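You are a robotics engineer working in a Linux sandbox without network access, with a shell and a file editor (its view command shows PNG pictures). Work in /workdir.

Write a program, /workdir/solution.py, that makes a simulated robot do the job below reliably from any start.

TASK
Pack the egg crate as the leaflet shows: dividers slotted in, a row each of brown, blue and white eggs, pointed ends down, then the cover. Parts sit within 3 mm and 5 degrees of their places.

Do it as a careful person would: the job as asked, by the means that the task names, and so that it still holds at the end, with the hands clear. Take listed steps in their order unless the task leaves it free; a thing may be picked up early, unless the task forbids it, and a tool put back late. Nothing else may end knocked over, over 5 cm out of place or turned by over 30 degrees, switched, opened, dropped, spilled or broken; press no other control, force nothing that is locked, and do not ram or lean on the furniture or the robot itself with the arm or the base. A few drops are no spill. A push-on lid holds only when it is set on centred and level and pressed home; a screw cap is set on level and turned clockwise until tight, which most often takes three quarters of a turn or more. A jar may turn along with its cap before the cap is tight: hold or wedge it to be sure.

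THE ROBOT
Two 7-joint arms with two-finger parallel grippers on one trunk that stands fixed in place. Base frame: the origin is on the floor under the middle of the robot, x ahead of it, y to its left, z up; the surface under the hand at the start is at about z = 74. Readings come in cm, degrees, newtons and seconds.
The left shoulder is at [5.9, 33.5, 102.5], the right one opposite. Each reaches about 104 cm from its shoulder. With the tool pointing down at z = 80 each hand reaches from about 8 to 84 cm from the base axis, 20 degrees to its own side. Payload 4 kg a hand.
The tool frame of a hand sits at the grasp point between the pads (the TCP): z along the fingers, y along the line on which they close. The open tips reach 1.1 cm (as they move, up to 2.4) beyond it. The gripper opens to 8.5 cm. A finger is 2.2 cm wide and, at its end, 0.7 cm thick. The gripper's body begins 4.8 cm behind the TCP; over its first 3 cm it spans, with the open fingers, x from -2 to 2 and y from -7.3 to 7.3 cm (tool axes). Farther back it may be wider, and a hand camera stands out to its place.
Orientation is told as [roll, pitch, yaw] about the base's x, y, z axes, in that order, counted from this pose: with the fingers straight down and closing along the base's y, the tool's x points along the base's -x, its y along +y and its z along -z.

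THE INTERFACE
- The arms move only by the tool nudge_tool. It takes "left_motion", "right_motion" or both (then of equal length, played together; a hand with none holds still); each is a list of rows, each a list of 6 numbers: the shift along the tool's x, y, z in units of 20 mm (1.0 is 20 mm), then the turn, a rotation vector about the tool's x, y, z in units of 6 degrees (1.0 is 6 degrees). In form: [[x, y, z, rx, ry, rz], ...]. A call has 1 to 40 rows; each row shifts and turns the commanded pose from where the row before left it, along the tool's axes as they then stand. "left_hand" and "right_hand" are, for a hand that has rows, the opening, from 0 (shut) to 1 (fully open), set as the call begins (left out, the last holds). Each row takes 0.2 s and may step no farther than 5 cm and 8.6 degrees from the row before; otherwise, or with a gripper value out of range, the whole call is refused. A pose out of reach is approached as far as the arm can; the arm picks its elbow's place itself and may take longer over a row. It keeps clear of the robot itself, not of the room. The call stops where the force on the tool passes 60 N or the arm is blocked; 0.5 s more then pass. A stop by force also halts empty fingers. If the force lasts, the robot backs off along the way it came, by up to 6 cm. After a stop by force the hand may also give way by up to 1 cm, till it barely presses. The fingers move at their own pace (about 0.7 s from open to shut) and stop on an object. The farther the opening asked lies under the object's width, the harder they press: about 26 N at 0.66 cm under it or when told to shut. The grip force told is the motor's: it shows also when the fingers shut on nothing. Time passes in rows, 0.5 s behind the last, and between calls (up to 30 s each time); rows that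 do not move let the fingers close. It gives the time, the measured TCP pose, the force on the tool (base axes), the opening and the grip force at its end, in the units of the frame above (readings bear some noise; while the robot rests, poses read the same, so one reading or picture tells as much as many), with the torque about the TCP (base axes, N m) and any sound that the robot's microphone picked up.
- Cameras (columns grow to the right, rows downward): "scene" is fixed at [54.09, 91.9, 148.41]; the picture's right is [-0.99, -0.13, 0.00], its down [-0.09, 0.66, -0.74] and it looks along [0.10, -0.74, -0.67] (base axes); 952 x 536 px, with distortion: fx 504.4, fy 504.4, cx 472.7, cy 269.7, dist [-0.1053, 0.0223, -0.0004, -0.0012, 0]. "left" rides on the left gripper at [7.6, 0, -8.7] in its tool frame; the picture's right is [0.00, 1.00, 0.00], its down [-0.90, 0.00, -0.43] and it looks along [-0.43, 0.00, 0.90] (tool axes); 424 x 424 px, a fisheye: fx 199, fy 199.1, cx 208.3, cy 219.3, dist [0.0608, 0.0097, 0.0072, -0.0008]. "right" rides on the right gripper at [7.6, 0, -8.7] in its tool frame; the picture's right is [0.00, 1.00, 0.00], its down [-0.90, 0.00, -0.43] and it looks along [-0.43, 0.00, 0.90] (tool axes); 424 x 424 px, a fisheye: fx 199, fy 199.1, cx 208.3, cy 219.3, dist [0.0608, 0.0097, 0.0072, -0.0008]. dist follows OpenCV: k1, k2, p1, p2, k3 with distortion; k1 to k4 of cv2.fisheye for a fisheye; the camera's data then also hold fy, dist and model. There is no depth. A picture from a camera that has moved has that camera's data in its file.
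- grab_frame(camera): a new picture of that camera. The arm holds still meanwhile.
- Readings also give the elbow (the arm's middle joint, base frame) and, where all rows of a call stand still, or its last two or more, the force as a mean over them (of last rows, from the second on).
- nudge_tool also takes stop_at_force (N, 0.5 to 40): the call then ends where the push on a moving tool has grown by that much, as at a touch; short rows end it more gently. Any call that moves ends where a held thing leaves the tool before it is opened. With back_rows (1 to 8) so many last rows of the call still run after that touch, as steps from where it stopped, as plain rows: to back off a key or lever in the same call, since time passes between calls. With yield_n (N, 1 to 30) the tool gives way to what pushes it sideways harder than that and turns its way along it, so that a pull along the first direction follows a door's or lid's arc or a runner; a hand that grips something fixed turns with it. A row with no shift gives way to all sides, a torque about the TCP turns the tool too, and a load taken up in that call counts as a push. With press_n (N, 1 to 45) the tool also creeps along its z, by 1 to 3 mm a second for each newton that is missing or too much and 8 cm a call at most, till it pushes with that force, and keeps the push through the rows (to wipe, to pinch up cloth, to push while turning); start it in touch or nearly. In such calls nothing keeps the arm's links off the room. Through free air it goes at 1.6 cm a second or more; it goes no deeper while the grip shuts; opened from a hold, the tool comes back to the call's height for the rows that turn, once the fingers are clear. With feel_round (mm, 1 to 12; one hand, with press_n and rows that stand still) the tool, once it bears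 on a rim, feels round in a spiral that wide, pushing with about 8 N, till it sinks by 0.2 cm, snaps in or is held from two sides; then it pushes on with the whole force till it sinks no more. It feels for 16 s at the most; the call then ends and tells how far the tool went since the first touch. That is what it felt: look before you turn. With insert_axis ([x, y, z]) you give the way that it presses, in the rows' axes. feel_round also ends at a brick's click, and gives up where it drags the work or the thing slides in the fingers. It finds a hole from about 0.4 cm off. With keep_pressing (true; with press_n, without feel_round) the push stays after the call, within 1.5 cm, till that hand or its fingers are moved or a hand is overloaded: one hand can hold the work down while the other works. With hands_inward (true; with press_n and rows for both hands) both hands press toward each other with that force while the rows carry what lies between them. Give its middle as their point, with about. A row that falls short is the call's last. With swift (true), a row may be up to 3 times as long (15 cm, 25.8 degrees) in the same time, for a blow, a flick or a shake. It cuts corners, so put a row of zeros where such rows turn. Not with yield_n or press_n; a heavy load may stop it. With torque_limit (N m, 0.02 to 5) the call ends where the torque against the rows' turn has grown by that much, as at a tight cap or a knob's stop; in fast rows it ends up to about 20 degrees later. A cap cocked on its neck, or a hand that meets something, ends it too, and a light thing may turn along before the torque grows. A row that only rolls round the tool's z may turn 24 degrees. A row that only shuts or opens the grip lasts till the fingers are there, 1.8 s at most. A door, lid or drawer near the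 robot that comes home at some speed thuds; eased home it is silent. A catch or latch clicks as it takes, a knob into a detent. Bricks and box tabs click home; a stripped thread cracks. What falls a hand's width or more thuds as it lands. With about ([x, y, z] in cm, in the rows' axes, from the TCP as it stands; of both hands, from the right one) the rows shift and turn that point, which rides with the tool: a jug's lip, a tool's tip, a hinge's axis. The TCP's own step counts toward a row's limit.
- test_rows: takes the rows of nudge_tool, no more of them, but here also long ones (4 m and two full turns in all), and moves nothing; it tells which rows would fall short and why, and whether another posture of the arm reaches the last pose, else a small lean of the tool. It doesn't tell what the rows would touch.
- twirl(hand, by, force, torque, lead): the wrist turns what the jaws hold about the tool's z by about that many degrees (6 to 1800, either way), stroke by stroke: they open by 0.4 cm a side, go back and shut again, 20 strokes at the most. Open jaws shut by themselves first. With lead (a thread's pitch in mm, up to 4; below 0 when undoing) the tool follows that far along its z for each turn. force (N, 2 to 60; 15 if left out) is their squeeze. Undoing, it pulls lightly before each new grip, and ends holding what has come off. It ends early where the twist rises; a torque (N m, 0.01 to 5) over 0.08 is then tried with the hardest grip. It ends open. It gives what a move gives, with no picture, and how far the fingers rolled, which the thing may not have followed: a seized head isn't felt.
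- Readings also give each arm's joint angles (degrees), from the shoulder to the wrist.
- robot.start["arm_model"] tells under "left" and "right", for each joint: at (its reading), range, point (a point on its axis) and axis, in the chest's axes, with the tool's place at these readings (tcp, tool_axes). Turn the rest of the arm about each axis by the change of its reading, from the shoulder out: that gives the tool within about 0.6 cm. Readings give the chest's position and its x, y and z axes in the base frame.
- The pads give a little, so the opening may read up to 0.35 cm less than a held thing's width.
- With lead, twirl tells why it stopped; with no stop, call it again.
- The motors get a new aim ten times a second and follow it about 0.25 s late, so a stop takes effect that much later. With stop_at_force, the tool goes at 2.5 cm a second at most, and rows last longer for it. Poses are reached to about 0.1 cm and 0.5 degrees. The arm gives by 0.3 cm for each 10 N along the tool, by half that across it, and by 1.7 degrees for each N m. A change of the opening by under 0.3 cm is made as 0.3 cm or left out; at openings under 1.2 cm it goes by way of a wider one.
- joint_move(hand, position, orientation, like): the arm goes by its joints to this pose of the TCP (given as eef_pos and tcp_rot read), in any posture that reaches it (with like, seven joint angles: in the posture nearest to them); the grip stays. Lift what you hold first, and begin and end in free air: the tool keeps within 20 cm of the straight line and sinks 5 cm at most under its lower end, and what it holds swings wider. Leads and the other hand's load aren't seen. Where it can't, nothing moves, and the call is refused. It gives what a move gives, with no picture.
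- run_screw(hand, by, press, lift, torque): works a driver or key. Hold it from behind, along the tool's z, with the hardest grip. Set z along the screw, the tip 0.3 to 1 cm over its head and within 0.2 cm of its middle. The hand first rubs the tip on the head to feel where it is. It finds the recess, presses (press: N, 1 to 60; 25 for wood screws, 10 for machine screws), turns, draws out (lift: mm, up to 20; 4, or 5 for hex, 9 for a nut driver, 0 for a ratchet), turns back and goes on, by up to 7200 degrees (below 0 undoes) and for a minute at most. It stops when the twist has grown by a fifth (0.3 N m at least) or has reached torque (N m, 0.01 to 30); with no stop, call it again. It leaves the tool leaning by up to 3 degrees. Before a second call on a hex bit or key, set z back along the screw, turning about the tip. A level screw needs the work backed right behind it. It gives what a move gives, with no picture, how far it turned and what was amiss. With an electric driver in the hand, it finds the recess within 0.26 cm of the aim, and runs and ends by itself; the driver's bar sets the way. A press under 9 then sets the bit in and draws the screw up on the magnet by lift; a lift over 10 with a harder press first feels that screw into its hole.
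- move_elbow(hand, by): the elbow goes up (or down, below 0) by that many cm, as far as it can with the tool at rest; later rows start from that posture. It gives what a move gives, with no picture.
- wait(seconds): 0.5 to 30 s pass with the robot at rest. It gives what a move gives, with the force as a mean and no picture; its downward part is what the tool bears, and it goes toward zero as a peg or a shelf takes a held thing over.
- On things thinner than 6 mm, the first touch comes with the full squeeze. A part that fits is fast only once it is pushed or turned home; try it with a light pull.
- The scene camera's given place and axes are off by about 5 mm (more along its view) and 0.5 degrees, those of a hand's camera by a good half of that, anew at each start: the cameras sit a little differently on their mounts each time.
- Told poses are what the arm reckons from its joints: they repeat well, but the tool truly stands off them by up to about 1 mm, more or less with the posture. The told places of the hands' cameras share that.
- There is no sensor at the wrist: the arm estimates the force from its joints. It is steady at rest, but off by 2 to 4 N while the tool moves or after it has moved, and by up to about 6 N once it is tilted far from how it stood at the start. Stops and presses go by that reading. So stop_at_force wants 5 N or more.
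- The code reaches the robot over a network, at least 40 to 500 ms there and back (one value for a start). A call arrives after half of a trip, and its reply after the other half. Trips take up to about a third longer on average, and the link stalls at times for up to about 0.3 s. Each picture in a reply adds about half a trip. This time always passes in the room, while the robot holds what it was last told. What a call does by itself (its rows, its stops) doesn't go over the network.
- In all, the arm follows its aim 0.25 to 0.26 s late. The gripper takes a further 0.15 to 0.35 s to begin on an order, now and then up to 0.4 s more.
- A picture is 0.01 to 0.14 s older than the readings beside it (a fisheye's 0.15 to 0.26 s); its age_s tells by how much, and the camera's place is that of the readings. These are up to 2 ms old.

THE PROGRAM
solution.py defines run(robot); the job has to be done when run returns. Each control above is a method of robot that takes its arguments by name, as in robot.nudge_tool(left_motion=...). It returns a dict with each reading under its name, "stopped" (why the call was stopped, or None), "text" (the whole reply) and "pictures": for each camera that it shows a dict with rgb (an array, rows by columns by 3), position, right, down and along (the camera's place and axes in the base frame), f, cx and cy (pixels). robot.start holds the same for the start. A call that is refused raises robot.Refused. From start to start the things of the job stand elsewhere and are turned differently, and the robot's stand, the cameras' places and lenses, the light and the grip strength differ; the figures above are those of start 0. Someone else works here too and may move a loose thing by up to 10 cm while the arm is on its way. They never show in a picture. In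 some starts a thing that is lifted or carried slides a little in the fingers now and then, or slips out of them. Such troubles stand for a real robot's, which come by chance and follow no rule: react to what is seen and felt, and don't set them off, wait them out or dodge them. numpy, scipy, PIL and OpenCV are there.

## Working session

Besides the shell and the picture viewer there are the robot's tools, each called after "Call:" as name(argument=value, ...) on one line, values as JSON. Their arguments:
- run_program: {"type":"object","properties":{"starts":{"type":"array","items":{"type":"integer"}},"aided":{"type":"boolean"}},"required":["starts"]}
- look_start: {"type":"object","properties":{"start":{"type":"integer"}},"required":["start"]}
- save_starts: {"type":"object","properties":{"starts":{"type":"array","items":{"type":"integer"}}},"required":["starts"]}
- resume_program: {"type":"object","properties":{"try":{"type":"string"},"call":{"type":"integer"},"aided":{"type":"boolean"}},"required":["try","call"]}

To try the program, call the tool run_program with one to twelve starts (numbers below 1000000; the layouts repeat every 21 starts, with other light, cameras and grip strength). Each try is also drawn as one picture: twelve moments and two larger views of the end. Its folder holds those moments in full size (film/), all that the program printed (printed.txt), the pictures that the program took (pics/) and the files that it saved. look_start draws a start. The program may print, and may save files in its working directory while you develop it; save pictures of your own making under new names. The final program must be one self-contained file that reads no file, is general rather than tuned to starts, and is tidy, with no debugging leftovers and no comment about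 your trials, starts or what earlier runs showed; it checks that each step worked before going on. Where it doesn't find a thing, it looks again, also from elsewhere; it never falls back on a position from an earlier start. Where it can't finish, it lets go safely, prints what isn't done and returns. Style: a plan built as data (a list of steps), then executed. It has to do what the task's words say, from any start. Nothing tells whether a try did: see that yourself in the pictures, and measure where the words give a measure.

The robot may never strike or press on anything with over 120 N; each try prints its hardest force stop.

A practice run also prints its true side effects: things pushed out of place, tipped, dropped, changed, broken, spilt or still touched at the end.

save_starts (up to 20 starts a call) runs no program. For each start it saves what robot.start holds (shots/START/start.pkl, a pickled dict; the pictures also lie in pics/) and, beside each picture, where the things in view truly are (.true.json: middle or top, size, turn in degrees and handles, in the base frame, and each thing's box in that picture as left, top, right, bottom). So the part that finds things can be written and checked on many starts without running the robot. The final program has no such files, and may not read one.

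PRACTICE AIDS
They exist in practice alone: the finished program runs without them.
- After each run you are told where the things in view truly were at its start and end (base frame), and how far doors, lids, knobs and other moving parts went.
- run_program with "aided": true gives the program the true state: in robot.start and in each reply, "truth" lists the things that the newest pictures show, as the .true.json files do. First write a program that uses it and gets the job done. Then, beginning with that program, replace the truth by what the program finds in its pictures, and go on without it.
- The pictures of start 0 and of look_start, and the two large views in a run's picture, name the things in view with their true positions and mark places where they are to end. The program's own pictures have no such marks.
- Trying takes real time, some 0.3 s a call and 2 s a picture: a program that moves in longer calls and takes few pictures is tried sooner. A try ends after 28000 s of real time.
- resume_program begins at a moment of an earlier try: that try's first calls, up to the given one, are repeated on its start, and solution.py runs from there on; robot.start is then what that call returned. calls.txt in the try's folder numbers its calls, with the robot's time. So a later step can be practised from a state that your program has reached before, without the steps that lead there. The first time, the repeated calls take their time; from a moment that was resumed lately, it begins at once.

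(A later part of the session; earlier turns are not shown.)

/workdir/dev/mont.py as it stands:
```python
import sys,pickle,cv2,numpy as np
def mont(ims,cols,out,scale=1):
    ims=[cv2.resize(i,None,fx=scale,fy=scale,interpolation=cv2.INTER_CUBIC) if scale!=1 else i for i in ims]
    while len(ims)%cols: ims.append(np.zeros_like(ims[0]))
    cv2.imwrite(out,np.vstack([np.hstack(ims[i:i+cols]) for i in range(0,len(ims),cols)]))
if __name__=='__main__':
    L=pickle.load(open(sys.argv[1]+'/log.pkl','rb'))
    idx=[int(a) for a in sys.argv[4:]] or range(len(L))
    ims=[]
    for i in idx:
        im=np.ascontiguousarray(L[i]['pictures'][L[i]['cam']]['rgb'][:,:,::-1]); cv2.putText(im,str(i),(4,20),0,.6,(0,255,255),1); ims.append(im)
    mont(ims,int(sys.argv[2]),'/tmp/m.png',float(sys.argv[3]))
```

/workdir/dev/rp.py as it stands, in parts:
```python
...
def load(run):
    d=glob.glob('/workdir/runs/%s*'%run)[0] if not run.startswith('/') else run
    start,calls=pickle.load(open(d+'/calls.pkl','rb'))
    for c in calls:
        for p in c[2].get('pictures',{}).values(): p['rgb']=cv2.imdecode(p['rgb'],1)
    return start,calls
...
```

```bash
cd /workdir && cat dev/p3_job.py
```

```text
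# --------------------------------------------------------------------- plan

Step = namedtuple("Step", "name kind seat")
DIVIDER_SEAT_Z = FLOOR_Z + DIVIDER_HEIGHT / 2

# Seats are given in the crate's frame: x runs to the robot's right and y away from it.
PLAN = [
    Step("far long divider", "long", flat_pose([0, PITCH / 2, DIVIDER_SEAT_Z], 0)),
    Step("near long divider", "long", flat_pose([0, -PITCH / 2, DIVIDER_SEAT_Z], 0)),
    Step("middle short divider", "short", flat_pose([0, 0, DIVIDER_SEAT_Z], 90)),
    Step("right short divider", "short", flat_pose([PITCH, 0, DIVIDER_SEAT_Z], 90)),
    Step("left short divider", "short", flat_pose([-PITCH, 0, DIVIDER_SEAT_Z], 90)),
    *(Step("%s egg %d" % (colour, column + 1), colour,
           Pose([(column - 1.5) * PITCH, row * PITCH, EGG_SEAT_Z]))
      for colour, row, columns in (("brown", 1, (1, 0, 2, 3)),
                                   ("blue", 0, (2, 3, 1, 0)),
                                   ("white", -1, (1, 0, 2, 3))) for column in columns),
    Step("cover", "cover", Pose([0, 0, LEDGE_Z])),
]

# width: between the pads; wide, loose: openings to take it and to let it go; squeeze: how far the
# jaws are driven under its width; tilts: leans of the hand, best first; turns: about its own
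# axis, which leave it the same; way_in: its poses on the way into its seat, as (ahead, up, pitch).
# A divider dips its far end into the slot first, which leaves the other end more room.
Handling = namedtuple("Handling", "width wide loose squeeze tilts turns way_in")
HANDLING = {
    "long": Handling(0.4, 2.0, 1.5, 0.4, (15, 25, 5, 35), (0, 180),
                     ((-0.15, 2.7, 2.5), (-0.15, 1.65, 2.5), (0.08, 1.65, 2.5), (0.08, 1.1, 0))),
    "short": Handling(0.4, 2.0, 1.5, 0.4, (12, 20, 30, 40), (0, 180),
                      ((-0.15, 2.7, 3), (-0.15, 1.65, 3), (0.08, 1.65, 3), (0.05, 1.1, 0))),
    "cover": Handling(1.7, 3.6, 3.2, 1.7, (10, 20, 0, 30), (0, 180), ((0, 1.8, 0),)),
    **dict.fromkeys(EGG_COLOURS, Handling(4.3, 5.5, 4.85, 0.48, (35, 40, 28, 45), range(0, 360, 15),
                                          ((0, 1.6, 0),))),
}
LIFT = 7.0
EGG_PIVOT = (0, 0, -1.23)

HOME = {"left": Pose([48, 42, 98], leaning(0, 25)), "right": Pose([48, -32, 98], leaning(0, 25))}
OVERVIEW = {"left": Pose([49, 30, 98], leaning(0, 25)), "right": Pose([49, -14, 98], leaning(0, 25))}

# Where each hand starts to search for what.
SEARCHES = {"left": (("crate", (68, 16)), ("cover", (68, 44)), ("long rack", (54, 32))),
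            "right": (("tray", (68, -16)), ("short rack", (54, -6)))}

# Poses of the hand, from the middle of the crate, in which its camera is calibrated.
CALIBRATION = {
    "left": (((-4, 0, 11), 75, 12), ((-3, 0, 11), 40, 28), ((-3, 0, 18), 0, 25), ((-3, 0, 9), 0, 38),
             ((-1, 0, 12), -50, 25), ((-3, 2, 12), -95, 15)),
    "right": (((-6, -5, 11), 0, 32), ((-5, -3, 18), 35, 35), ((-8, -8, 11), 35, 15),
              ((-3, -2, 10), 35, 42), ((-5, -4, 11), 75, 32)),
}


def grip_pose(kind, tilt):
    """Where the pads hold a part, in its frame, with the hand leaning along its x."""
    axes, tip = leaning(0, tilt), tip_reach(HANDLING[kind].width)
    if kind in EGG_COLOURS:
        return Pose(-axes @ [-0.45, 0, tip - 0.65], axes)
    lowest = 5.5 if kind == "cover" else 0.3 - DIVIDER_HEIGHT / 2
    return Pose((lowest + 1.1 * np.sin(np.radians(tilt))) * UP - tip * axes[:, 2], axes)


def holder_with_parts(kind, pose):
    holder = Thing(kind, pose)
    if kind == "tray":
        seats = [("white", [x, y, EGG_SEAT_Z]) for x, y in grid(TRAY_PITCH)]
    else:
        count = sum(kind == step.kind + " rack" for step in PLAN)
        seats = [(kind.split()[0], [0, y, RACK_SEAT_Z]) for y in rack_seats(count)]
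    return [holder] + [Thing(part, pose @ Pose(seat), holder) for part, seat in seats]


def distance(a, b):
    return np.linalg.norm(a.p - b.p)


# ---------------------------------------------------------------------- job

class Job:
    """What is known about the table, and the skills that carry out the plan."""

    def __init__(self, robot):
        self.arms = {side: Arm(robot, side) for side in ("left", "right")}
        self.things = []
        self.crate = None
        self.seated = {}
        self.active = None

    # Seeing

    def group(self, thing):
        """A thing that stands on the table, with all that it carries."""
        base = thing.on or thing
        return [base] + [t for t in self.things if t.on is base]

    def agreement(self, group, view, reaches):
        """Fit a group to a picture and tell how well it agrees, from 0 to 1."""
        result = fit(group, [view], self.things, reaches=reaches)
        bare = view.bare_share(group, self.things)
        note("   agree", group[0].kind, group[0].pose, "%.2f/%d bare %.2f" % (result.share, result.expected, bare))  # DEBUG
        return (result.share - 2 * bare) * (result.expected >= 40)

    def track(self, thing, view, radius=12):
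        """Bring a thing's group up to date by a picture, searching round if it has been moved."""
        group = self.group(thing)
        level = Pose((view.camera.table_z - group[0].pose.p[2]) * UP * (group[0].kind in HOLDERS))
        before = [level @ t.pose for t in group]

        def trial(motion):
            for t, pose in zip(group, before):
                t.pose = motion @ pose
            return self.agreement(group, view, (6, 3, 2)), [t.pose for t in group]

        trials = [trial(Pose())]
        if trials[0][0] < 0.55:
            for t, pose in zip(group, before):
                t.pose = pose
            places = search(group, view, radius, np.arange(-48, 49, 4), count=4)
            trials += [trial(motion) for _, motion in places]
        score, poses = max(trials, key=lambda t: t[0])
        for t, pose in zip(group, poses if score >= 0.4 else before):
            t.pose = pose
        return score >= 0.4

    def vantage(self, arm, point, height=24.0):
        """A pose from which the camera looks down on a point, or as near to it as the arm reaches."""
        toward = heading(point - arm.shoulder)
        for back, tilt in itertools.product(range(3, 40, 3), (25, 35)):
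            place = point * (1, 1, 0) + turn(toward * UP) @ [-back, 0, TABLE_Z + height]
            pose = Pose(place, leaning(toward, tilt))
            if arm.spare_reach(pose) > 2:
                break
        return pose

    def relocate(self, arm, thing):
        """Look for a thing from higher up and from several sides."""
        for shift in ((0, 0, 0), (-8, 0, 0), (0, 10, 0), (0, -10, 0)):
            arm.steer(self.vantage(arm, self.group(thing)[0].pose.p + shift))
            if self.track(thing, arm.look(), radius=18):
                return
        raise Mishap("the %s is not to be seen" % self.group(thing)[0].kind)

    def discover(self, arm, view, kind, around):
        """Find a holder with its parts for the first time."""
        for attempt in range(4):
            group = holder_with_parts(kind, flat_pose([*around, TABLE_Z], -90))
            before, trials = [t.pose for t in group], []
            for _, motion in search(group, view, 22, np.arange(-60, 61, 4), any_egg=True, count=5):
                for t, pose in zip(group, before):
                    t.pose = motion @ pose
                if kind == "tray":
                    self.sort_eggs(group, view)
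                trials.append((self.agreement(group, view, (6, 3, 2)), [t.pose for t in group]))
            score, poses = max(trials, key=lambda t: t[0])
            for t, pose in zip(group, poses):
                t.pose = pose
            if score >= 0.35 and (kind != "tray" or self.sort_eggs(group, view)):
                self.things += group
                return group[0]
            shift = turn(120 * attempt * UP) @ [-8, 0, 0]
            arm.steer(self.vantage(arm, np.array([*around, TABLE_Z]) + shift))
            view = arm.look()
        raise Mishap("the %s is not to be found" % kind)

    def sort_eggs(self, group, view):
        """Give each egg of the tray its colour and tell whether they make up the three rows."""
        colours = [view.egg_colour(egg, group) for egg in group[1:]]
        for egg, colour in zip(group[1:], colours):
            egg.kind, egg.shape = colour or "white", SHAPES[colour or "white"]
        return all(colours.count(colour) == 4 for colour in EGG_COLOURS)

    def tune_camera(self, arm):
        """Calibrate a hand camera on the crate; once more if the crate did not stay put meanwhile."""
        crate = self.crate
        for _ in range(3):
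            views = []
            for offset, azimuth, tilt in CALIBRATION[arm.side]:
                pose = Pose(crate.pose.p + offset, leaning(azimuth, tilt))
                while arm.spare_reach(pose) < 1:
                    pose = pose.shifted(unit(arm.shoulder - pose.p) * (1, 1, 0))
                arm.steer(pose)
                views.append(arm.look())
                if not self.track(crate, views[-1]):
                    self.relocate(arm, crate)
            calibrate(arm.camera, views, crate)
            twins = [Thing("crate", crate.pose) for _ in views]
            fits = [fit([twin], [view], []) for twin, view in zip(twins, views)]
            note("calibrated", arm.side, arm.camera.error, crate.pose, np.array([f.share for f in fits]), np.array([distance(t.pose, crate.pose) for t in twins]))  # DEBUG
            if all(f.good(0.55) and distance(t.pose, crate.pose) < 0.12 for f, t in zip(fits, twins)):
                return
            arm.camera = Camera()
        raise Mishap("the %s camera could not be calibrated" % arm.side)

    def survey(self):
        """Turn both hands to face the table, find everything and calibrate the cameras."""
        for side, arm in self.arms.items():
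            wrist = arm.robot.start[side + "_joint angles"][6]
            quarter = 90 if (side == "left") == (wrist > 0) else -90
            arm.steer(Pose(HOME[side].p, turn(quarter * UP) @ arm.pose.R), HOME[side])
        for side, searches in SEARCHES.items():
            arm = self.take_turn(self.arms[side])
            arm.steer(OVERVIEW[side])
            view = arm.look()
            for kind, around in searches:
                thing = self.discover(arm, view, kind, around)
                self.crate = self.crate or thing
        for side in ("right", "left"):
            self.tune_camera(self.take_turn(self.arms[side]))

    # Choosing

    def clearance(self, pads, opening, part):
        """The least gap between the hand and anything but the part."""
        points = pads(hand_points(opening))
        gaps = [points[:, 2].min() - TABLE_Z]
        for thing in self.things:
            near = points[np.linalg.norm(points - thing.pose.p, axis=1) < thing.shape.bound + 1]
            if thing is not part and len(near):
                gaps.append(thing.shape.distance(thing.pose.inverse()(near)).min())
        return min(gaps)

    def stance(self, arm, part, pose, grip, opening):
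        """The best way to have the hand on a part at a pose: its cost and the part's own turn."""
        best = (np.inf, None)
        for angle in HANDLING[part.kind].turns:
            spin = flat_pose([0, 0, 0], angle)
            pads = pose @ spin @ grip
            azimuth = heading(pads.R[:, 0])
            spare = min(arm.spare_reach(pads), arm.spare_reach(pads.shifted(LIFT * UP)))
            if abs(azimuth) > 125 or spare < 0.3:
                continue
            cost = abs(azimuth - heading(pads.p - arm.shoulder)) / 100 + max(2 - spare, 0)
            cost += 3 * (part.kind == "cover" and angle != 0)
            if cost < best[0]:
                gap = self.clearance(pads, opening, part)
                cost += 8 * max(0.4 - gap, 0) if gap > -0.05 else np.inf
                best = min(best, (cost, spin), key=lambda b: b[0])
        return best

    def choose_part(self, step):
        """Eggs go to their cells in the order in which they stand, from left to right."""
        parts = [t for t in self.things if t.kind == step.kind and t not in self.seated.values()]
        if not parts:
            raise Mishap("no part is left for it")
        parts.sort(key=lambda t: -t.pose.p[1])
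        empty = sorted(s.seat.p[0] for s in PLAN if s.kind == step.kind and s.name not in self.seated)
        return parts[min(empty.index(step.seat.p[0]), len(parts) - 1)]

    def choose_grip(self, part, target):
        """The arm and the grip that serve best both where a part is and where it is to go."""
        how, best = HANDLING[part.kind], (np.inf, None, None)
        for (rank, tilt), arm in itertools.product(enumerate(how.tilts), self.arms.values()):
            cost = 0.7 * rank + 0.3 * (arm is not self.active)
            if cost < best[0]:
                grip = grip_pose(part.kind, tilt)
                taking, spin = self.stance(arm, part, part.pose, grip, how.wide)
                cost += taking + self.stance(arm, part, target, grip, how.loose)[0]
                if cost < best[0]:
                    best = (cost, arm, spin @ grip)
                    note("   option", arm.side, tilt, "%.2f" % cost)  # DEBUG
        if best[1] is None:
            raise Mishap("it is out of reach")
        return best[1:]

    # Handling

    def take_turn(self, arm):
        """Send the other arm home before this one works."""
        if self.active not in (None, arm):
            self.withdraw(self.active)
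        self.active = arm
        return arm

    def withdraw(self, arm):
        rise = max(TABLE_Z + 12 - arm.aim.p[2], 0)
        arm.steer(arm.aim.shifted(rise * UP), HOME[arm.side], step=4.5)

    def measure(self, part, view):
        """Refine the pose of a part that rests in a holder."""
        if part.kind in EGG_COLOURS:
            result = fit([part], [view], self.things, (3, 4), (5, 3, 2), 10.0, EGG_PIVOT)
            good = result.good(0.6, 15) and view.egg_colour(part, self.things) == part.kind
        else:
            result = fit([part], [view], self.things, reaches=(4, 2, 2), spread=(0.3, 0.3, 1.0))
            good = result.good(0.15)
        note("   measure", part.kind, part.pose, "%.2f/%d" % (result.share, result.expected), good)  # DEBUG
        return good

    def check_hold(self, arm):
        """Notice by the jaws that the part has left the hand."""
        width = HANDLING[arm.held.kind].width
        note("   hold", arm.opening, arm.squeeze, arm.force)  # DEBUG
        if not (max(width - 0.33, 0.12) < arm.opening < width + 0.4 and arm.squeeze > 1.5):
            arm.held.on, arm.held = None, None
            raise Mishap("it is not in the hand")

    def measure_held(self, arm, view):
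        """See how the part really sits between the pads."""
        part = arm.held
        if part.kind in EGG_COLOURS:
            height = part.pose.p[2]
            result = fit([part], [view], self.things, (0, 1, 2), (8, 4, 3, 2), 0.5)
            note("   egg z", "%.2f" % (part.pose.p[2] - height))  # DEBUG
        else:
            result = fit([part], [view], self.things, (0, 1, 2, 4, 5), (6, 3, 2), (0.5, 0.1, 0.1, 1.0, 0.5))
        seen = view.tool.inverse() @ part.pose
        change = arm.held_pose.inverse() @ seen
        note("   in hand", change.p, turn_of(change.R), "%.2f/%d" % (result.share, result.expected))  # DEBUG
        if result.good(0.4, 15):
            arm.held_pose = seen

    def pick(self, arm, part, grip):
        how = HANDLING[part.kind]
        expected = part.pose
        arm.steer((expected @ grip).shifted(LIFT * UP), opening=how.wide)
        view = arm.look()
        if not self.track(part, view):
            self.relocate(arm, part)
            raise Mishap("it was not where it had been")
        if distance(expected, part.pose) > 1.2:
            raise Mishap("it has been moved")
        if not self.measure(part, view):
            raise Mishap("it is not in its holder")
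        if part.pose.tilt < 4:
            part.pose = flat_pose(part.pose.p, part.pose.yaw)
        goal = part.pose @ grip
        arm.steer(goal.shifted(2.6 * UP), exact=True)
        if arm.move(goal, step=0.5, stop_at_force=8):
            arm.move(goal.shifted(LIFT * UP))
            raise Mishap("the fingers met something")
        arm.set_opening(how.width - how.squeeze)
        part.on, arm.held, arm.held_pose = arm, part, arm.pose.inverse() @ part.pose
        self.check_hold(arm)
        arm.move(goal.shifted(1.5 * UP), step=0.6) or arm.move(goal.shifted(LIFT * UP), step=2.0)
        self.check_hold(arm)

    def put(self, arm, holder, seat):
        """Carry the held part over a seat, look, and lower it in."""
        part = arm.held
        how = HANDLING[part.kind]
        for _ in range(4):
            grip = arm.held_pose.inverse()
            spin = self.stance(arm, part, holder.pose @ seat, grip, how.loose)[1]
            if spin is None:
                raise Mishap("its seat is out of reach")
            hover = (holder.pose @ seat @ spin @ arm.held_pose.inverse()).shifted(LIFT * UP)
            arm.move(hover, step=3.0)
            self.check_hold(arm)
            view = arm.look()
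            self.measure_held(arm, view)
            if not self.track(holder, view):
                self.relocate(arm, holder)
                continue
            goal = holder.pose @ seat @ spin @ arm.held_pose.inverse()
            if distance(goal.shifted(LIFT * UP), hover) > 1.2:
                continue
            way = [(holder.pose @ seat @ spin).stepped([ahead, 0, up, 0, pitch, 0]) @ arm.held_pose.inverse()
                   for ahead, up, pitch in how.way_in]
            arm.steer(goal.shifted(LIFT * UP), way[0], exact=True, step=1.5)
            note("   entry", way[0].p - arm.pose.p, turn_of(way[0].R @ arm.pose.R.T))  # DEBUG
            arm.move(*way[1:], goal.shifted(-0.05 * UP), step=0.3, stop_at_force=8)
            note("   down", arm.pose.p - goal.p, arm.force)  # DEBUG
            if arm.pose.p[2] - goal.p[2] < 0.3:
                arm.set_opening(how.loose)
                part.on, part.pose, arm.held = holder, holder.pose @ seat, None
                arm.steer(arm.aim.shifted(LIFT * UP), step=1.5)
                return
            arm.move(goal.shifted(LIFT * UP), step=1.5)
        raise Mishap("it does not go into its seat")

    def perform(self, step):
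        for _ in range(5):
            try:
                part = self.choose_part(step)
                arm, grip = self.choose_grip(part, self.crate.pose @ step.seat)
                self.pick(self.take_turn(arm), part, grip)
                self.put(arm, self.crate, step.seat)
                self.seated[step.name] = part
                view = arm.look()
                self.track(self.crate, view)
                self.measure(part, view)
                note("   placed", (self.crate.pose @ step.seat).inverse() @ part.pose)  # DEBUG
                return
            except Mishap as mishap:
                print("%s: %s" % (step.name, mishap))
                if "hand" in str(mishap) or "seat" in str(mishap):
                    arm.look()
                    arm.move(arm.pose.shifted(8 * UP))
                    arm.look()
                    arm.move(self.vantage(arm, arm.pose.p))
                    arm.look()
                    raise
        raise Mishap("gave up")


HOLDERS = ("crate", "cover", "tray", "long rack", "short rack")


@functools.lru_cache
def hand_points(opening):
    return hand_shape(opening, spacing=0.3).points


def run(robot):
    job = Job(robot)
    try:
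        job.survey()
        for step in PLAN:
            note("STEP", step.name)  # DEBUG
            job.perform(step)
        job.active.steer(job.vantage(job.active, job.crate.pose.p - (6, 0, 0), 16))
        job.active.look()
        job.withdraw(job.active)
    except Mishap as mishap:
        print("Not done:", mishap)
```

```bash
cd /workdir && cat dev/rp.py dev/replay.py dev/ov.py dev/t5.py; ls runs/009_start2; grep -v "^   \.\. " runs/009_start2/notes.txt | cut -c1-220 | sed -n 1,140p
```

```text
"""replay helpers"""
import sys,pickle,glob,numpy as np,cv2
sys.path.insert(0,'/workdir');sys.path.insert(0,'/workdir/dev')
from mont import mont
def load(run):
    d=glob.glob('/workdir/runs/%s*'%run)[0] if not run.startswith('/') else run
    start,calls=pickle.load(open(d+'/calls.pkl','rb'))
    for c in calls:
        for p in c[2].get('pictures',{}).values(): p['rgb']=cv2.imdecode(p['rgb'],1)
    return start,calls
def pics(calls): return [c[2]['pictures'][c[1]['camera']] for c in calls if c[0]=='grab_frame']
class End(BaseException): pass
class Replay:
    is_replay=True
    class Refused(Exception): pass
    def __init__(s,run): s.start,s.calls=load(run);s.i=0
    def __getattr__(s,name):
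        def f(**k):
            if s.i>=len(s.calls) or s.calls[s.i][0]!=name: raise End(s.i)
            s.i+=1;return s.calls[s.i-1][2]
        return f
if __name__=='__main__':
    P=pics(load(sys.argv[1])[1]);ims=[]
    for i in [int(a) for a in sys.argv[4:]] or range(len(P)):
        im=np.ascontiguousarray(P[i]['rgb'][:,:,::-1]);cv2.putText(im,str(i),(4,20),0,.6,(0,255,255),1);ims.append(im)
    mont(ims,int(sys.argv[2]),'/tmp/m.png',float(sys.argv[3]))
import sys;sys.path.insert(0,'/workdir/dev')
from rp import *
import solution
try: solution.run(Replay(sys.argv[1]))
except End as e: print('END',e)
"""replay and draw overlays: ov.py run cols scale crop(x0,y0,x1,y1) pic..."""
import sys;sys.path.insert(0,'/workdir/dev')
from rp import *
import solution as S
def draw(v,things,scene,s=2,reach=2,crop=None):
    im=cv2.resize(np.ascontiguousarray(np.clip(v.image*.95,0,255).astype(np.uint8)[:,:,::-1]),None,fx=s,fy=s,interpolation=cv2.INTER_CUBIC)
    for t in things:
        P,n,w=v.edges(t,scene)
        if not len(P): continue
        X=t.pose(P);q,ok=v.find_edges(X,n,w,reach);u=v.project(X);r=abs(((u-q)*n).sum(1))
        for a,o,e in zip(u,ok,r): cv2.circle(im,tuple(np.round(((a+.5)*s-.5)*16).astype(int)),12,(0,0,255) if not o else (255,0,0) if e<.9 else (0,255,255),-1,cv2.LINE_AA,4)
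    if crop: im=im[int(crop[1]*s):int(crop[3]*s),int(crop[0]*s):int(crop[2]*s)]
    return np.ascontiguousarray(im)
def states(run,want=None,quiet=True):
    """{picture: (view, things after it was used, job)}"""
    import copy
    out={};n=[0];job=[None];pend=[]
    init=S.Job.__init__
    def ji(s,r): job[0]=s;init(s,r)
    S.Job.__init__=ji
    def flush():
        while pend:
            i,v,held=pend.pop();out[i]=(v,[copy.copy(t) for t in job[0].things],held)
            if want and i>=max(want): raise End()
    look,play=S.Arm.look,S.Arm.play
    def lk(s):
        flush();v=look(s)
        if not want or n[0] in want: pend.append((n[0],v,copy.copy(s.held)))
        n[0]+=1;return v
    def pl(s,*a,**k): flush();return play(s,*a,**k)
    S.Arm.look,S.Arm.play=lk,pl
    if quiet: S._OUT[0]=open('/dev/null','w')
    try: S.run(Replay(run));flush()
    except End: pass
    S.Arm.look,S.Arm.play,S.Job.__init__=look,play,init
    return out
if __name__=='__main__':
    want=[int(a) for a in sys.argv[5:]];st=states(sys.argv[1],want);ims=[]
    for i in want:
        if i not in st: print('missing',i);continue
        v,T,h=st[i];im=draw(v,T,T,float(sys.argv[3]),2,eval(sys.argv[4]));cv2.putText(im,str(i),(4,20),0,.6,(0,255,255),1);ims.append(im)
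    mont(ims,int(sys.argv[2]),'/tmp/m.png')
import sys;sys.path.insert(0,'/workdir/dev')
from rp import *
from base import ori
np.set_printoptions(suppress=True,precision=2,linewidth=200)
start,calls=load(sys.argv[1]);n=0;last=None
for i,(name,k,r) in enumerate(calls):
    if name!='grab_frame': last=r;continue
    h=k['camera'];p=np.array(last[h+'_eef_pos']);R=ori(*last[h+'_tcp_rot'])
    for t in r.get('truth',[]):
        if t['centre'][2]>79: print(n,h,t['name'],t['centre'],t['tilt'],t['yaw'],'rel',np.array(t['centre'])-p,'elbow',last[h+'_elbow'])
    n+=1
print([(t['name'],t['tilt']) for t in r['truth']])
print([c[2]['stopped'] for c in calls if c[2].get('stopped')][:2])
calls.pkl
calls.txt
film
film.png
notes.txt
pics
printed.txt
solution.py
  [picture 0 left call 4]
   agree crate <68.69 13.30 74.00 y-89.6 t0.0> 0.96/514 bare 0.00
   agree crate <68.65 18.88 74.00 y-89.6 t0.0> 0.55/575 bare 0.22
   agree crate <63.09 13.26 74.00 y-89.4 t0.0> 0.46/528 bare 0.27
   agree crate <68.74 7.68 74.00 y-89.5 t0.0> 0.52/639 bare 0.12
   agree crate <68.66 18.88 74.00 y-89.6 t0.0> 0.55/585 bare 0.22
   agree cover <72.94 49.54 74.00 y-97.1 t0.0> 0.89/742 bare 0.00
   agree cover <72.77 48.30 74.00 y-97.1 t0.0> 0.67/723 bare 0.08
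   agree cover <72.40 45.31 74.00 y-97.1 t0.0> 0.53/698 bare 0.22
   agree cover <73.11 51.08 74.00 y-97.1 t0.0> 0.61/735 bare 0.08
   agree cover <72.93 49.54 74.00 y-97.0 t0.0> 0.89/743 bare 0.00
   agree long rack <50.37 32.42 74.00 y-67.3 t0.0> 0.75/314 bare 0.00
   agree long rack <49.60 34.25 74.00 y-67.5 t0.0> 0.54/323 bare 0.07
   agree long rack <51.34 30.11 74.00 y-67.6 t0.0> 0.55/328 bare 0.11
   agree long rack <51.32 32.78 74.00 y-72.8 t0.0> 0.24/256 bare 0.16
   agree long rack <48.58 36.62 74.00 y-66.7 t0.0> 0.42/321 bare 0.15
  [picture 1 right call 7]
   agree tray <70.83 -19.14 74.00 y-92.6 t0.0> 0.89/874 bare 0.02
   agree tray <69.22 -18.97 74.00 y-93.9 t0.0> 0.38/876 bare 0.08
   agree tray <70.48 -19.27 74.00 y-84.5 t0.0> 0.38/874 bare 0.06
   agree tray <64.44 -18.85 74.00 y-92.7 t0.0> 0.68/814 bare 0.34
   agree tray <68.73 -18.26 74.00 y-81.3 t0.0> 0.35/812 bare 0.14
   agree short rack <48.61 -9.09 74.00 y-93.6 t0.0> 0.73/448 bare 0.00
   agree short rack <48.72 -7.14 74.00 y-93.6 t0.0> 0.50/448 bare 0.06
   agree short rack <48.50 -10.63 74.00 y-93.7 t0.0> 0.57/457 bare 0.07
   agree short rack <50.21 -9.09 74.00 y-81.9 t0.0> 0.25/299 bare 0.12
   agree short rack <50.22 -9.26 74.00 y-105.9 t0.0> 0.25/456 bare 0.14
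  [picture 2 right call 9]
   agree crate <68.64 13.67 74.00 y-90.1 t0.0> 0.50/589 bare 0.00
   agree crate <68.65 13.10 74.00 y-90.5 t0.0> 0.45/581 bare 0.00
   agree crate <62.73 13.19 74.00 y-89.9 t0.0> 0.33/413 bare 0.04
   agree crate <68.28 7.60 74.00 y-87.3 t0.0> 0.24/564 bare 0.15
   agree crate <68.82 11.68 74.00 y-53.1 t0.0> 0.16/577 bare 0.10
  [picture 3 right call 11]
   agree crate <68.36 13.13 74.00 y-89.9 t0.0> 0.57/610 bare 0.00
  [picture 4 right call 13]
   agree crate <68.33 13.51 74.00 y-90.0 t0.0> 0.46/658 bare 0.00
   agree crate <68.33 13.47 74.00 y-89.9 t0.0> 0.43/659 bare 0.00
   agree crate <68.33 7.68 74.00 y-90.0 t0.0> 0.32/640 bare 0.14
   agree crate <63.06 12.93 74.00 y-87.0 t0.0> 0.19/644 bare 0.19
   agree crate <68.30 18.98 74.00 y-89.8 t0.0> 0.37/569 bare 0.11
  [picture 5 right call 15]
   agree crate <68.65 13.44 74.00 y-89.7 t0.0> 0.56/472 bare 0.00
  [picture 6 right call 17]
   agree crate <68.59 13.19 74.00 y-88.9 t0.0> 0.45/514 bare 0.00
   agree crate <68.41 13.22 74.00 y-89.9 t0.0> 0.53/513 bare 0.00
   agree crate <68.65 18.59 74.00 y-91.4 t0.0> 0.27/635 bare 0.13
   agree crate <67.56 14.16 74.00 y-99.0 t0.0> 0.20/521 bare 0.06
   agree crate <62.93 13.15 74.00 y-89.9 t0.0> 0.36/452 bare 0.17
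calibrated right [ 0.   -0.53  0.71  0.41 -0.19 -0.37 -0.5  -0.75 -2.89] <68.69 13.29 74.05 y-89.5 t0.0> [0.74 0.71 0.87 0.74 0.94] [0.02 0.04 0.04 0.06 0.05]
  [picture 7 left call 20]
   agree crate <68.60 13.40 74.00 y-89.5 t0.0> 0.94/534 bare 0.00
  [picture 8 left call 22]
   agree crate <68.66 13.33 74.00 y-89.5 t0.0> 0.97/497 bare 0.00
  [picture 9 left call 24]
   agree crate <68.66 13.27 74.00 y-89.5 t0.0> 0.93/608 bare 0.00
  [picture 10 left call 26]
   agree crate <68.59 13.22 74.00 y-89.4 t0.0> 0.96/440 bare 0.00
  [picture 11 left call 28]
   agree crate <68.59 13.18 74.00 y-89.5 t0.0> 0.96/478 bare 0.00
  [picture 12 left call 30]
   agree crate <68.50 13.22 74.00 y-89.5 t0.0> 0.95/537 bare 0.00
calibrated left [-0.09 -0.11  0.02  0.05 -0.38  0.13 -0.36 -1.69 -1.92] <68.55 13.30 73.99 y-89.6 t0.0> [0.77 0.72 0.75 0.79 0.78 0.72] [0.03 0.02 0.02 0.03 0.03 0.01]
STEP far long divider
   option left 15 2.48
  [picture 13 left call 32]
   agree long rack <50.23 32.50 73.99 y-67.3 t0.0> 0.85/314 bare 0.00
   measure long <51.80 33.14 75.69 y-67.3 t0.0> 0.66/122 True
   hold 0.39 29.4 [0.1 0.7 1.2]
   hold 0.39 29.0 [-0.4  0.7  0.5]
   hold 0.39 29.8 [ 0.3  1.  -0.6]
  [picture 14 left call 39]
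   in hand [ 0.1   0.01 -0.04] [ 0.    0.45 -0.3 ] 0.97/80
   agree crate <68.55 13.25 73.99 y-89.6 t0.0> 0.71/411 bare 0.00
   entry [0.07 0.04 0.06] [ 0.05  0.19 -0.03]
   down [-0.01 -0.03 -0.04] [0.2 0.4 2.8]
  [picture 15 left call 44]
   agree crate <68.55 13.26 73.99 y-89.6 t0.0> 0.66/548 bare 0.00
   measure long <71.35 13.33 76.49 y-89.6 t0.0> 0.51/142 True
   placed <-0.05 -0.01 0.00 y0.0 t0.0>
STEP near long divider
   option left 15 2.45
  [picture 16 left call 46]
   agree long rack <50.24 32.50 73.99 y-67.5 t0.0> 0.72/202 bare 0.00
   measure long <48.68 31.84 75.69 y-67.5 t0.0> 0.67/135 True
   hold 0.39 29.9 [1.  0.4 1. ]
   hold 0.37 27.8 [-0.2  0.4  0.2]
   hold 0.37 28.1 [1.3 0.3 0.2]
  [picture 17 left call 53]
   in hand [ 0.4   0.08 -0.04] [0.   0.33 0.02] 0.69/81
   agree crate <68.56 13.23 73.99 y-89.6 t0.0> 0.73/566 bare 0.00
   entry [-0.03 -0.02 -0.01] [ 0.27 -0.18  0.08]
   !! call 56 t=124.8 stopped: stopped in row 5 (left hand): the force on the tool changed by as much as was asked; the commanded pose now lies on the row's line, as far along as the tool got
   down [0.16 0.09 2.38] [0.5 0.7 0.3]
   hold 0.39 28.0 [0.2 0.8 0.1]
  [picture 18 left call 59]
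   in hand [-0.4  -0.07  0.04] [ 0.   -0.38  0.03] 0.80/79
   agree crate <68.54 13.26 73.99 y-89.6 t0.0> 0.72/573 bare 0.00
   entry [ 0.03 -0.01  0.02] [0.14 0.11 0.05]
   !! call 61 t=133.3 stopped: stopped in row 4 (left hand): the force on the tool changed by as much as was asked; the commanded pose now lies on the row's line, as far along as the tool got
   down [0.01 0.06 2.63] [-0.1  1.3  2. ]
   hold 0.39 28.6 [0.7 0.8 0.7]
  [picture 19 left call 64]
   in hand [ 0.04  0.03 -0.01] [-0.    0.03  0.51] 0.85/79
   agree crate <68.55 13.28 73.99 y-89.6 t0.0> 0.74/568 bare 0.00
   entry [0.02 0.   0.01] [-0.09 -0.16 -0.05]
   !! call 66 t=141.7 stopped: stopped in row 4 (left hand): the force on the tool changed by as much as was asked; the commanded pose now lies on the row's line, as far along as the tool got
   down [-0.04  0.08  2.55] [0.2 0.9 0.2]
   hold 0.39 28.6 [ 0.1  0.  -0.8]
  [picture 20 left call 69]
   in hand [-0.04  0.02 -0.02] [0.   0.21 0.25] 0.86/79
   agree crate <68.55 13.27 73.99 y-89.6 t0.0> 0.72/568 bare 0.00
   entry [-0.    0.01  0.  ] [-0.1   0.14  0.12]
   !! call 71 t=150.2 stopped: stopped in row 5 (left hand): the force on the tool changed by as much as was asked; the commanded pose now lies on the row's line, as far along as the tool got
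   down [0.   0.05 2.34] [0.2 0.8 1.6]
PRINT near long divider: it does not go into its seat
  [picture 21 left call 73]
  [picture 22 left call 75]
  [picture 23 left call 77]
PRINT Not done: it does not go into its seat
```

```bash
cd /workdir && python3 - <<'E'
import sys;sys.path.insert(0,'dev')
from rp import *
np.set_printoptions(suppress=True,precision=2,linewidth=200)
s,c=load('009_start2')
for i in range(52,62):
    n,k,r=c[i]
    print(i+1,n,{a:(len(b) if isinstance(b,list) else b) for a,b in k.items()},r.get('t'),r.get('left_eef_pos'),r.get('left_tcp_rot'),r.get('left_ft_force'),r.get('left_wrist_torque'),r.get('left_elbow'),r.get('left_joint angles'))
    if n=='grab_frame':
        for t in r['truth']:
            if 'crate' in t['name'] or 'long' in t['name']: print('    ',t['name'],t['centre'],t['yaw'],t['tilt'])
print(c[55][2]['text'])
print(np.array(c[55][1]['left_motion']))
E
python3 dev/ov.py 009_start2 2 2 None 14 17 18 19; grep -v "^   \.\. " runs/009_start16/notes.txt | cut -c1-220 | sed -n '/STEP/,$p'
```

```text
53 grab_frame {'camera': 'left'} None None None None None None None
     egg crate [68.5, 13.3, 75.7] -90.0 0
     long divider [65.8, 13.2, 82.0] -89.0 1
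     long divider [71.3, 13.3, 76.5] -90.0 0
54 nudge_tool {'left_motion': 6} 121.1 [65.76, 14.32, 81.1] [0.1, 12.5, 90.0] [0.8, 0.3, 0.1] [-0.08, 0.15, -0.04] [42.7, 39.5, 122.01] [-8.9, 62.9, -48.1, 65.7, 33.9, 62.0, 57.0]
55 nudge_tool {'left_motion': 3} 122.7 [65.77, 14.33, 81.19] [0.3, 13.0, 90.1] [0.8, 0.3, -0.1] [-0.03, 0.03, -0.18] [42.71, 39.61, 121.92] [-9.1, 63.1, -48.4, 65.4, 33.5, 62.3, 57.4]
56 nudge_tool {'left_motion': 13, 'stop_at_force': 8} 124.8 [65.9, 14.34, 80.82] [0.2, 12.9, 90.1] [0.5, 0.7, 0.3] [-0.02, 0.05, -0.06] [42.79, 39.58, 121.78] [-9.0, 63.4, -48.0, 65.4, 33.6, 61.7, 57.4]
57 nudge_tool {'left_motion': 6} 127.0 [65.78, 14.23, 85.43] [0.3, 15.2, 90.2] [0.3, 0.7, -0.5] [0.04, 0.09, -0.21] [41.6, 40.4, 123.71] [-10.5, 60.4, -50.5, 63.9, 30.6, 65.6, 59.1]
58 nudge_tool {'left_motion': 3} 128.6 [65.76, 14.23, 85.41] [-0.1, 15.5, 90.0] [0.2, 0.8, 0.1] [-0.01, 0.03, -0.1] [41.51, 40.6, 123.8] [-10.9, 60.2, -50.6, 64.7, 30.7, 64.7, 59.0]
59 grab_frame {'camera': 'left'} None None None None None None None
     egg crate [68.5, 13.3, 75.7] -90.0 0
     long divider [65.7, 13.6, 82.1] -90.0 7
     long divider [71.3, 13.3, 76.5] -90.0 0
60 nudge_tool {'left_motion': 6} 131.6 [65.76, 13.94, 81.11] [0.0, 12.5, 90.0] [0.1, 1.0, 1.7] [-0.07, 0.01, 0.09] [42.7, 38.99, 122.2] [-8.2, 62.6, -47.2, 65.6, 33.0, 61.6, 57.1]
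61 nudge_tool {'left_motion': 13, 'stop_at_force': 8} 133.3 [65.8, 13.92, 81.04] [0.0, 12.5, 90.0] [-0.1, 1.3, 2.0] [-0.06, -0.01, 0.1] [42.7, 38.99, 122.2] [-8.1, 62.7, -47.0, 65.5, 32.9, 61.6, 57.3]
62 nudge_tool {'left_motion': 5} 135.3 [65.81, 13.94, 85.42] [0.0, 14.8, 90.1] [0.7, 0.9, 0.6] [-0.25, 0.08, -0.27] [41.5, 39.8, 124.02] [-9.7, 60.0, -49.3, 64.0, 30.1, 65.2, 58.9]
t: 124.8
left_eef_pos: [65.9, 14.34, 80.82]
left_tcp_rot: [0.2, 12.9, 90.1]
left_ft_force: [0.5, 0.7, 0.3]
left_wrist_torque: [-0.02, 0.05, -0.06]
left_opening: 0.39
left_gripper_force: 27.7
left_joint angles: [-9.0, 63.4, -48.0, 65.4, 33.6, 61.7, 57.4]
left_elbow: [42.79, 39.58, 121.78]
right_eef_pos: [47.89, -31.96, 98.0]
right_tcp_rot: [0.2, 25.1, 179.9]
right_ft_force: [-0.7, -0.2, 0.3]
right_wrist_torque: [0.27, 0.01, 0.27]
right_opening: 8.51
right_gripper_force: 0.1
right_joint angles: [-56.1, 13.5, -67.7, 119.8, 30.6, 33.1, -31.0]
right_elbow: [10.4, -41.19, 143.51]
left joints allow a turn about the tool's z of: [130.0, -280.0]
chest position: [0.0, -0.0, 102.48]
chest axes: [[1.0, 0.0, 0.0], [0.0, 1.0, 0.0], [0.0, 0.0, 1.0]]
stopped in row 5 (left hand): the force on the tool changed by as much as was asked; the commanded pose now lies on the row's line, as far along as the tool got
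[[-0.03 -0.    0.13  0.    0.    0.  ]
 [-0.03 -0.    0.13  0.    0.    0.  ]
 [-0.03 -0.    0.13  0.    0.    0.  ]
 [-0.03 -0.    0.13  0.    0.    0.  ]
 [ 0.11 -0.    0.03  0.    0.    0.  ]
 [-0.05 -0.    0.14  0.    0.21  0.  ]
 [-0.06 -0.    0.14  0.    0.21  0.  ]
 [-0.05 -0.    0.14  0.   -0.   -0.  ]
 [-0.05 -0.    0.14  0.   -0.   -0.  ]
 [-0.05 -0.    0.14  0.   -0.   -0.  ]
 [-0.05 -0.    0.14  0.   -0.   -0.  ]
 [ 0.    0.    0.    0.    0.    0.  ]
 [ 0.    0.    0.    0.    0.    0.  ]]
STEP far long divider
   option left 15 2.72
  [picture 13 left call 32]
   agree long rack <47.08 33.23 73.95 y-89.7 t0.0> 0.81/318 bare 0.00
   measure long <48.77 33.17 75.65 y-89.7 t0.0> 0.62/121 True
   hold 0.39 28.0 [-0.8  0.4  1.8]
   hold 0.39 27.1 [-0.4  0.4 -0.7]
   hold 0.39 28.1 [-1.2 -0.3  0.3]
  [picture 14 left call 41]
   in hand [ 0.22 -0.05 -0.05] [-0.    0.51 -0.15] 0.88/82
   agree crate <69.41 16.44 73.95 y-88.0 t0.0> 0.77/419 bare 0.00
   entry [0.03 0.06 0.03] [0.19 0.01 0.05]
   !! call 43 t=84.0 stopped: stopped in row 6 (left hand): the force on the tool changed by as much as was asked; the commanded pose now lies on the row's line, as far along as the tool got
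   down [-0.02 -0.13  2.1 ] [-0.5  1.1  1.6]
   hold 0.39 26.9 [-0.2 -0.5 -1.1]
  [picture 15 left call 46]
   in hand [ 0.48  0.03 -0.05] [-0.    0.42  0.01] 0.77/88
   agree crate <69.44 16.42 73.95 y-88.0 t0.0> 0.80/419 bare 0.00
   entry [-0.    0.04 -0.03] [-0.13  0.09  0.29]
   !! call 49 t=93.2 stopped: stopped in row 7 (left hand): the force on the tool changed by as much as was asked; the commanded pose now lies on the row's line, as far along as the tool got
   down [ 0.06 -0.08  2.07] [-1.  -0.1 -0.1]
   hold 0.39 27.1 [-0.6  0.1 -1. ]
  [picture 16 left call 52]
   in hand [ 0.1  -0.03 -0.03] [-0.    0.39 -0.18] 0.80/87
   agree crate <69.42 16.43 73.95 y-88.0 t0.0> 0.84/429 bare 0.00
   entry [ 0.02 -0.04  0.04] [0.08 0.19 0.16]
   !! call 55 t=102.7 stopped: stopped in row 8 (left hand): the force on the tool changed by as much as was asked; the commanded pose now lies on the row's line, as far along as the tool got
   down [ 0.01 -0.03  2.04] [-0.9  0.5 -0.6]
   hold 0.39 27.5 [-0.9  0.2 -0.9]
  [picture 17 left call 58]
   in hand [-0.04  0.   -0.02] [-0.    0.48 -0.09] 0.79/86
   agree crate <69.44 16.44 73.95 y-88.0 t0.0> 0.81/429 bare 0.00
   entry [ 0.03  0.03 -0.05] [0.3  0.19 0.16]
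   !! call 61 t=112.1 stopped: stopped in row 7 (left hand): the force on the tool changed by as much as was asked; the commanded pose now lies on the row's line, as far along as the tool got
   down [-0.   -0.11  2.02] [-1.1  0.6  0.4]
PRINT far long divider: it does not go into its seat
  [picture 18 left call 63]
  [picture 19 left call 65]
  [picture 20 left call 67]
PRINT Not done: it does not go into its seat
```

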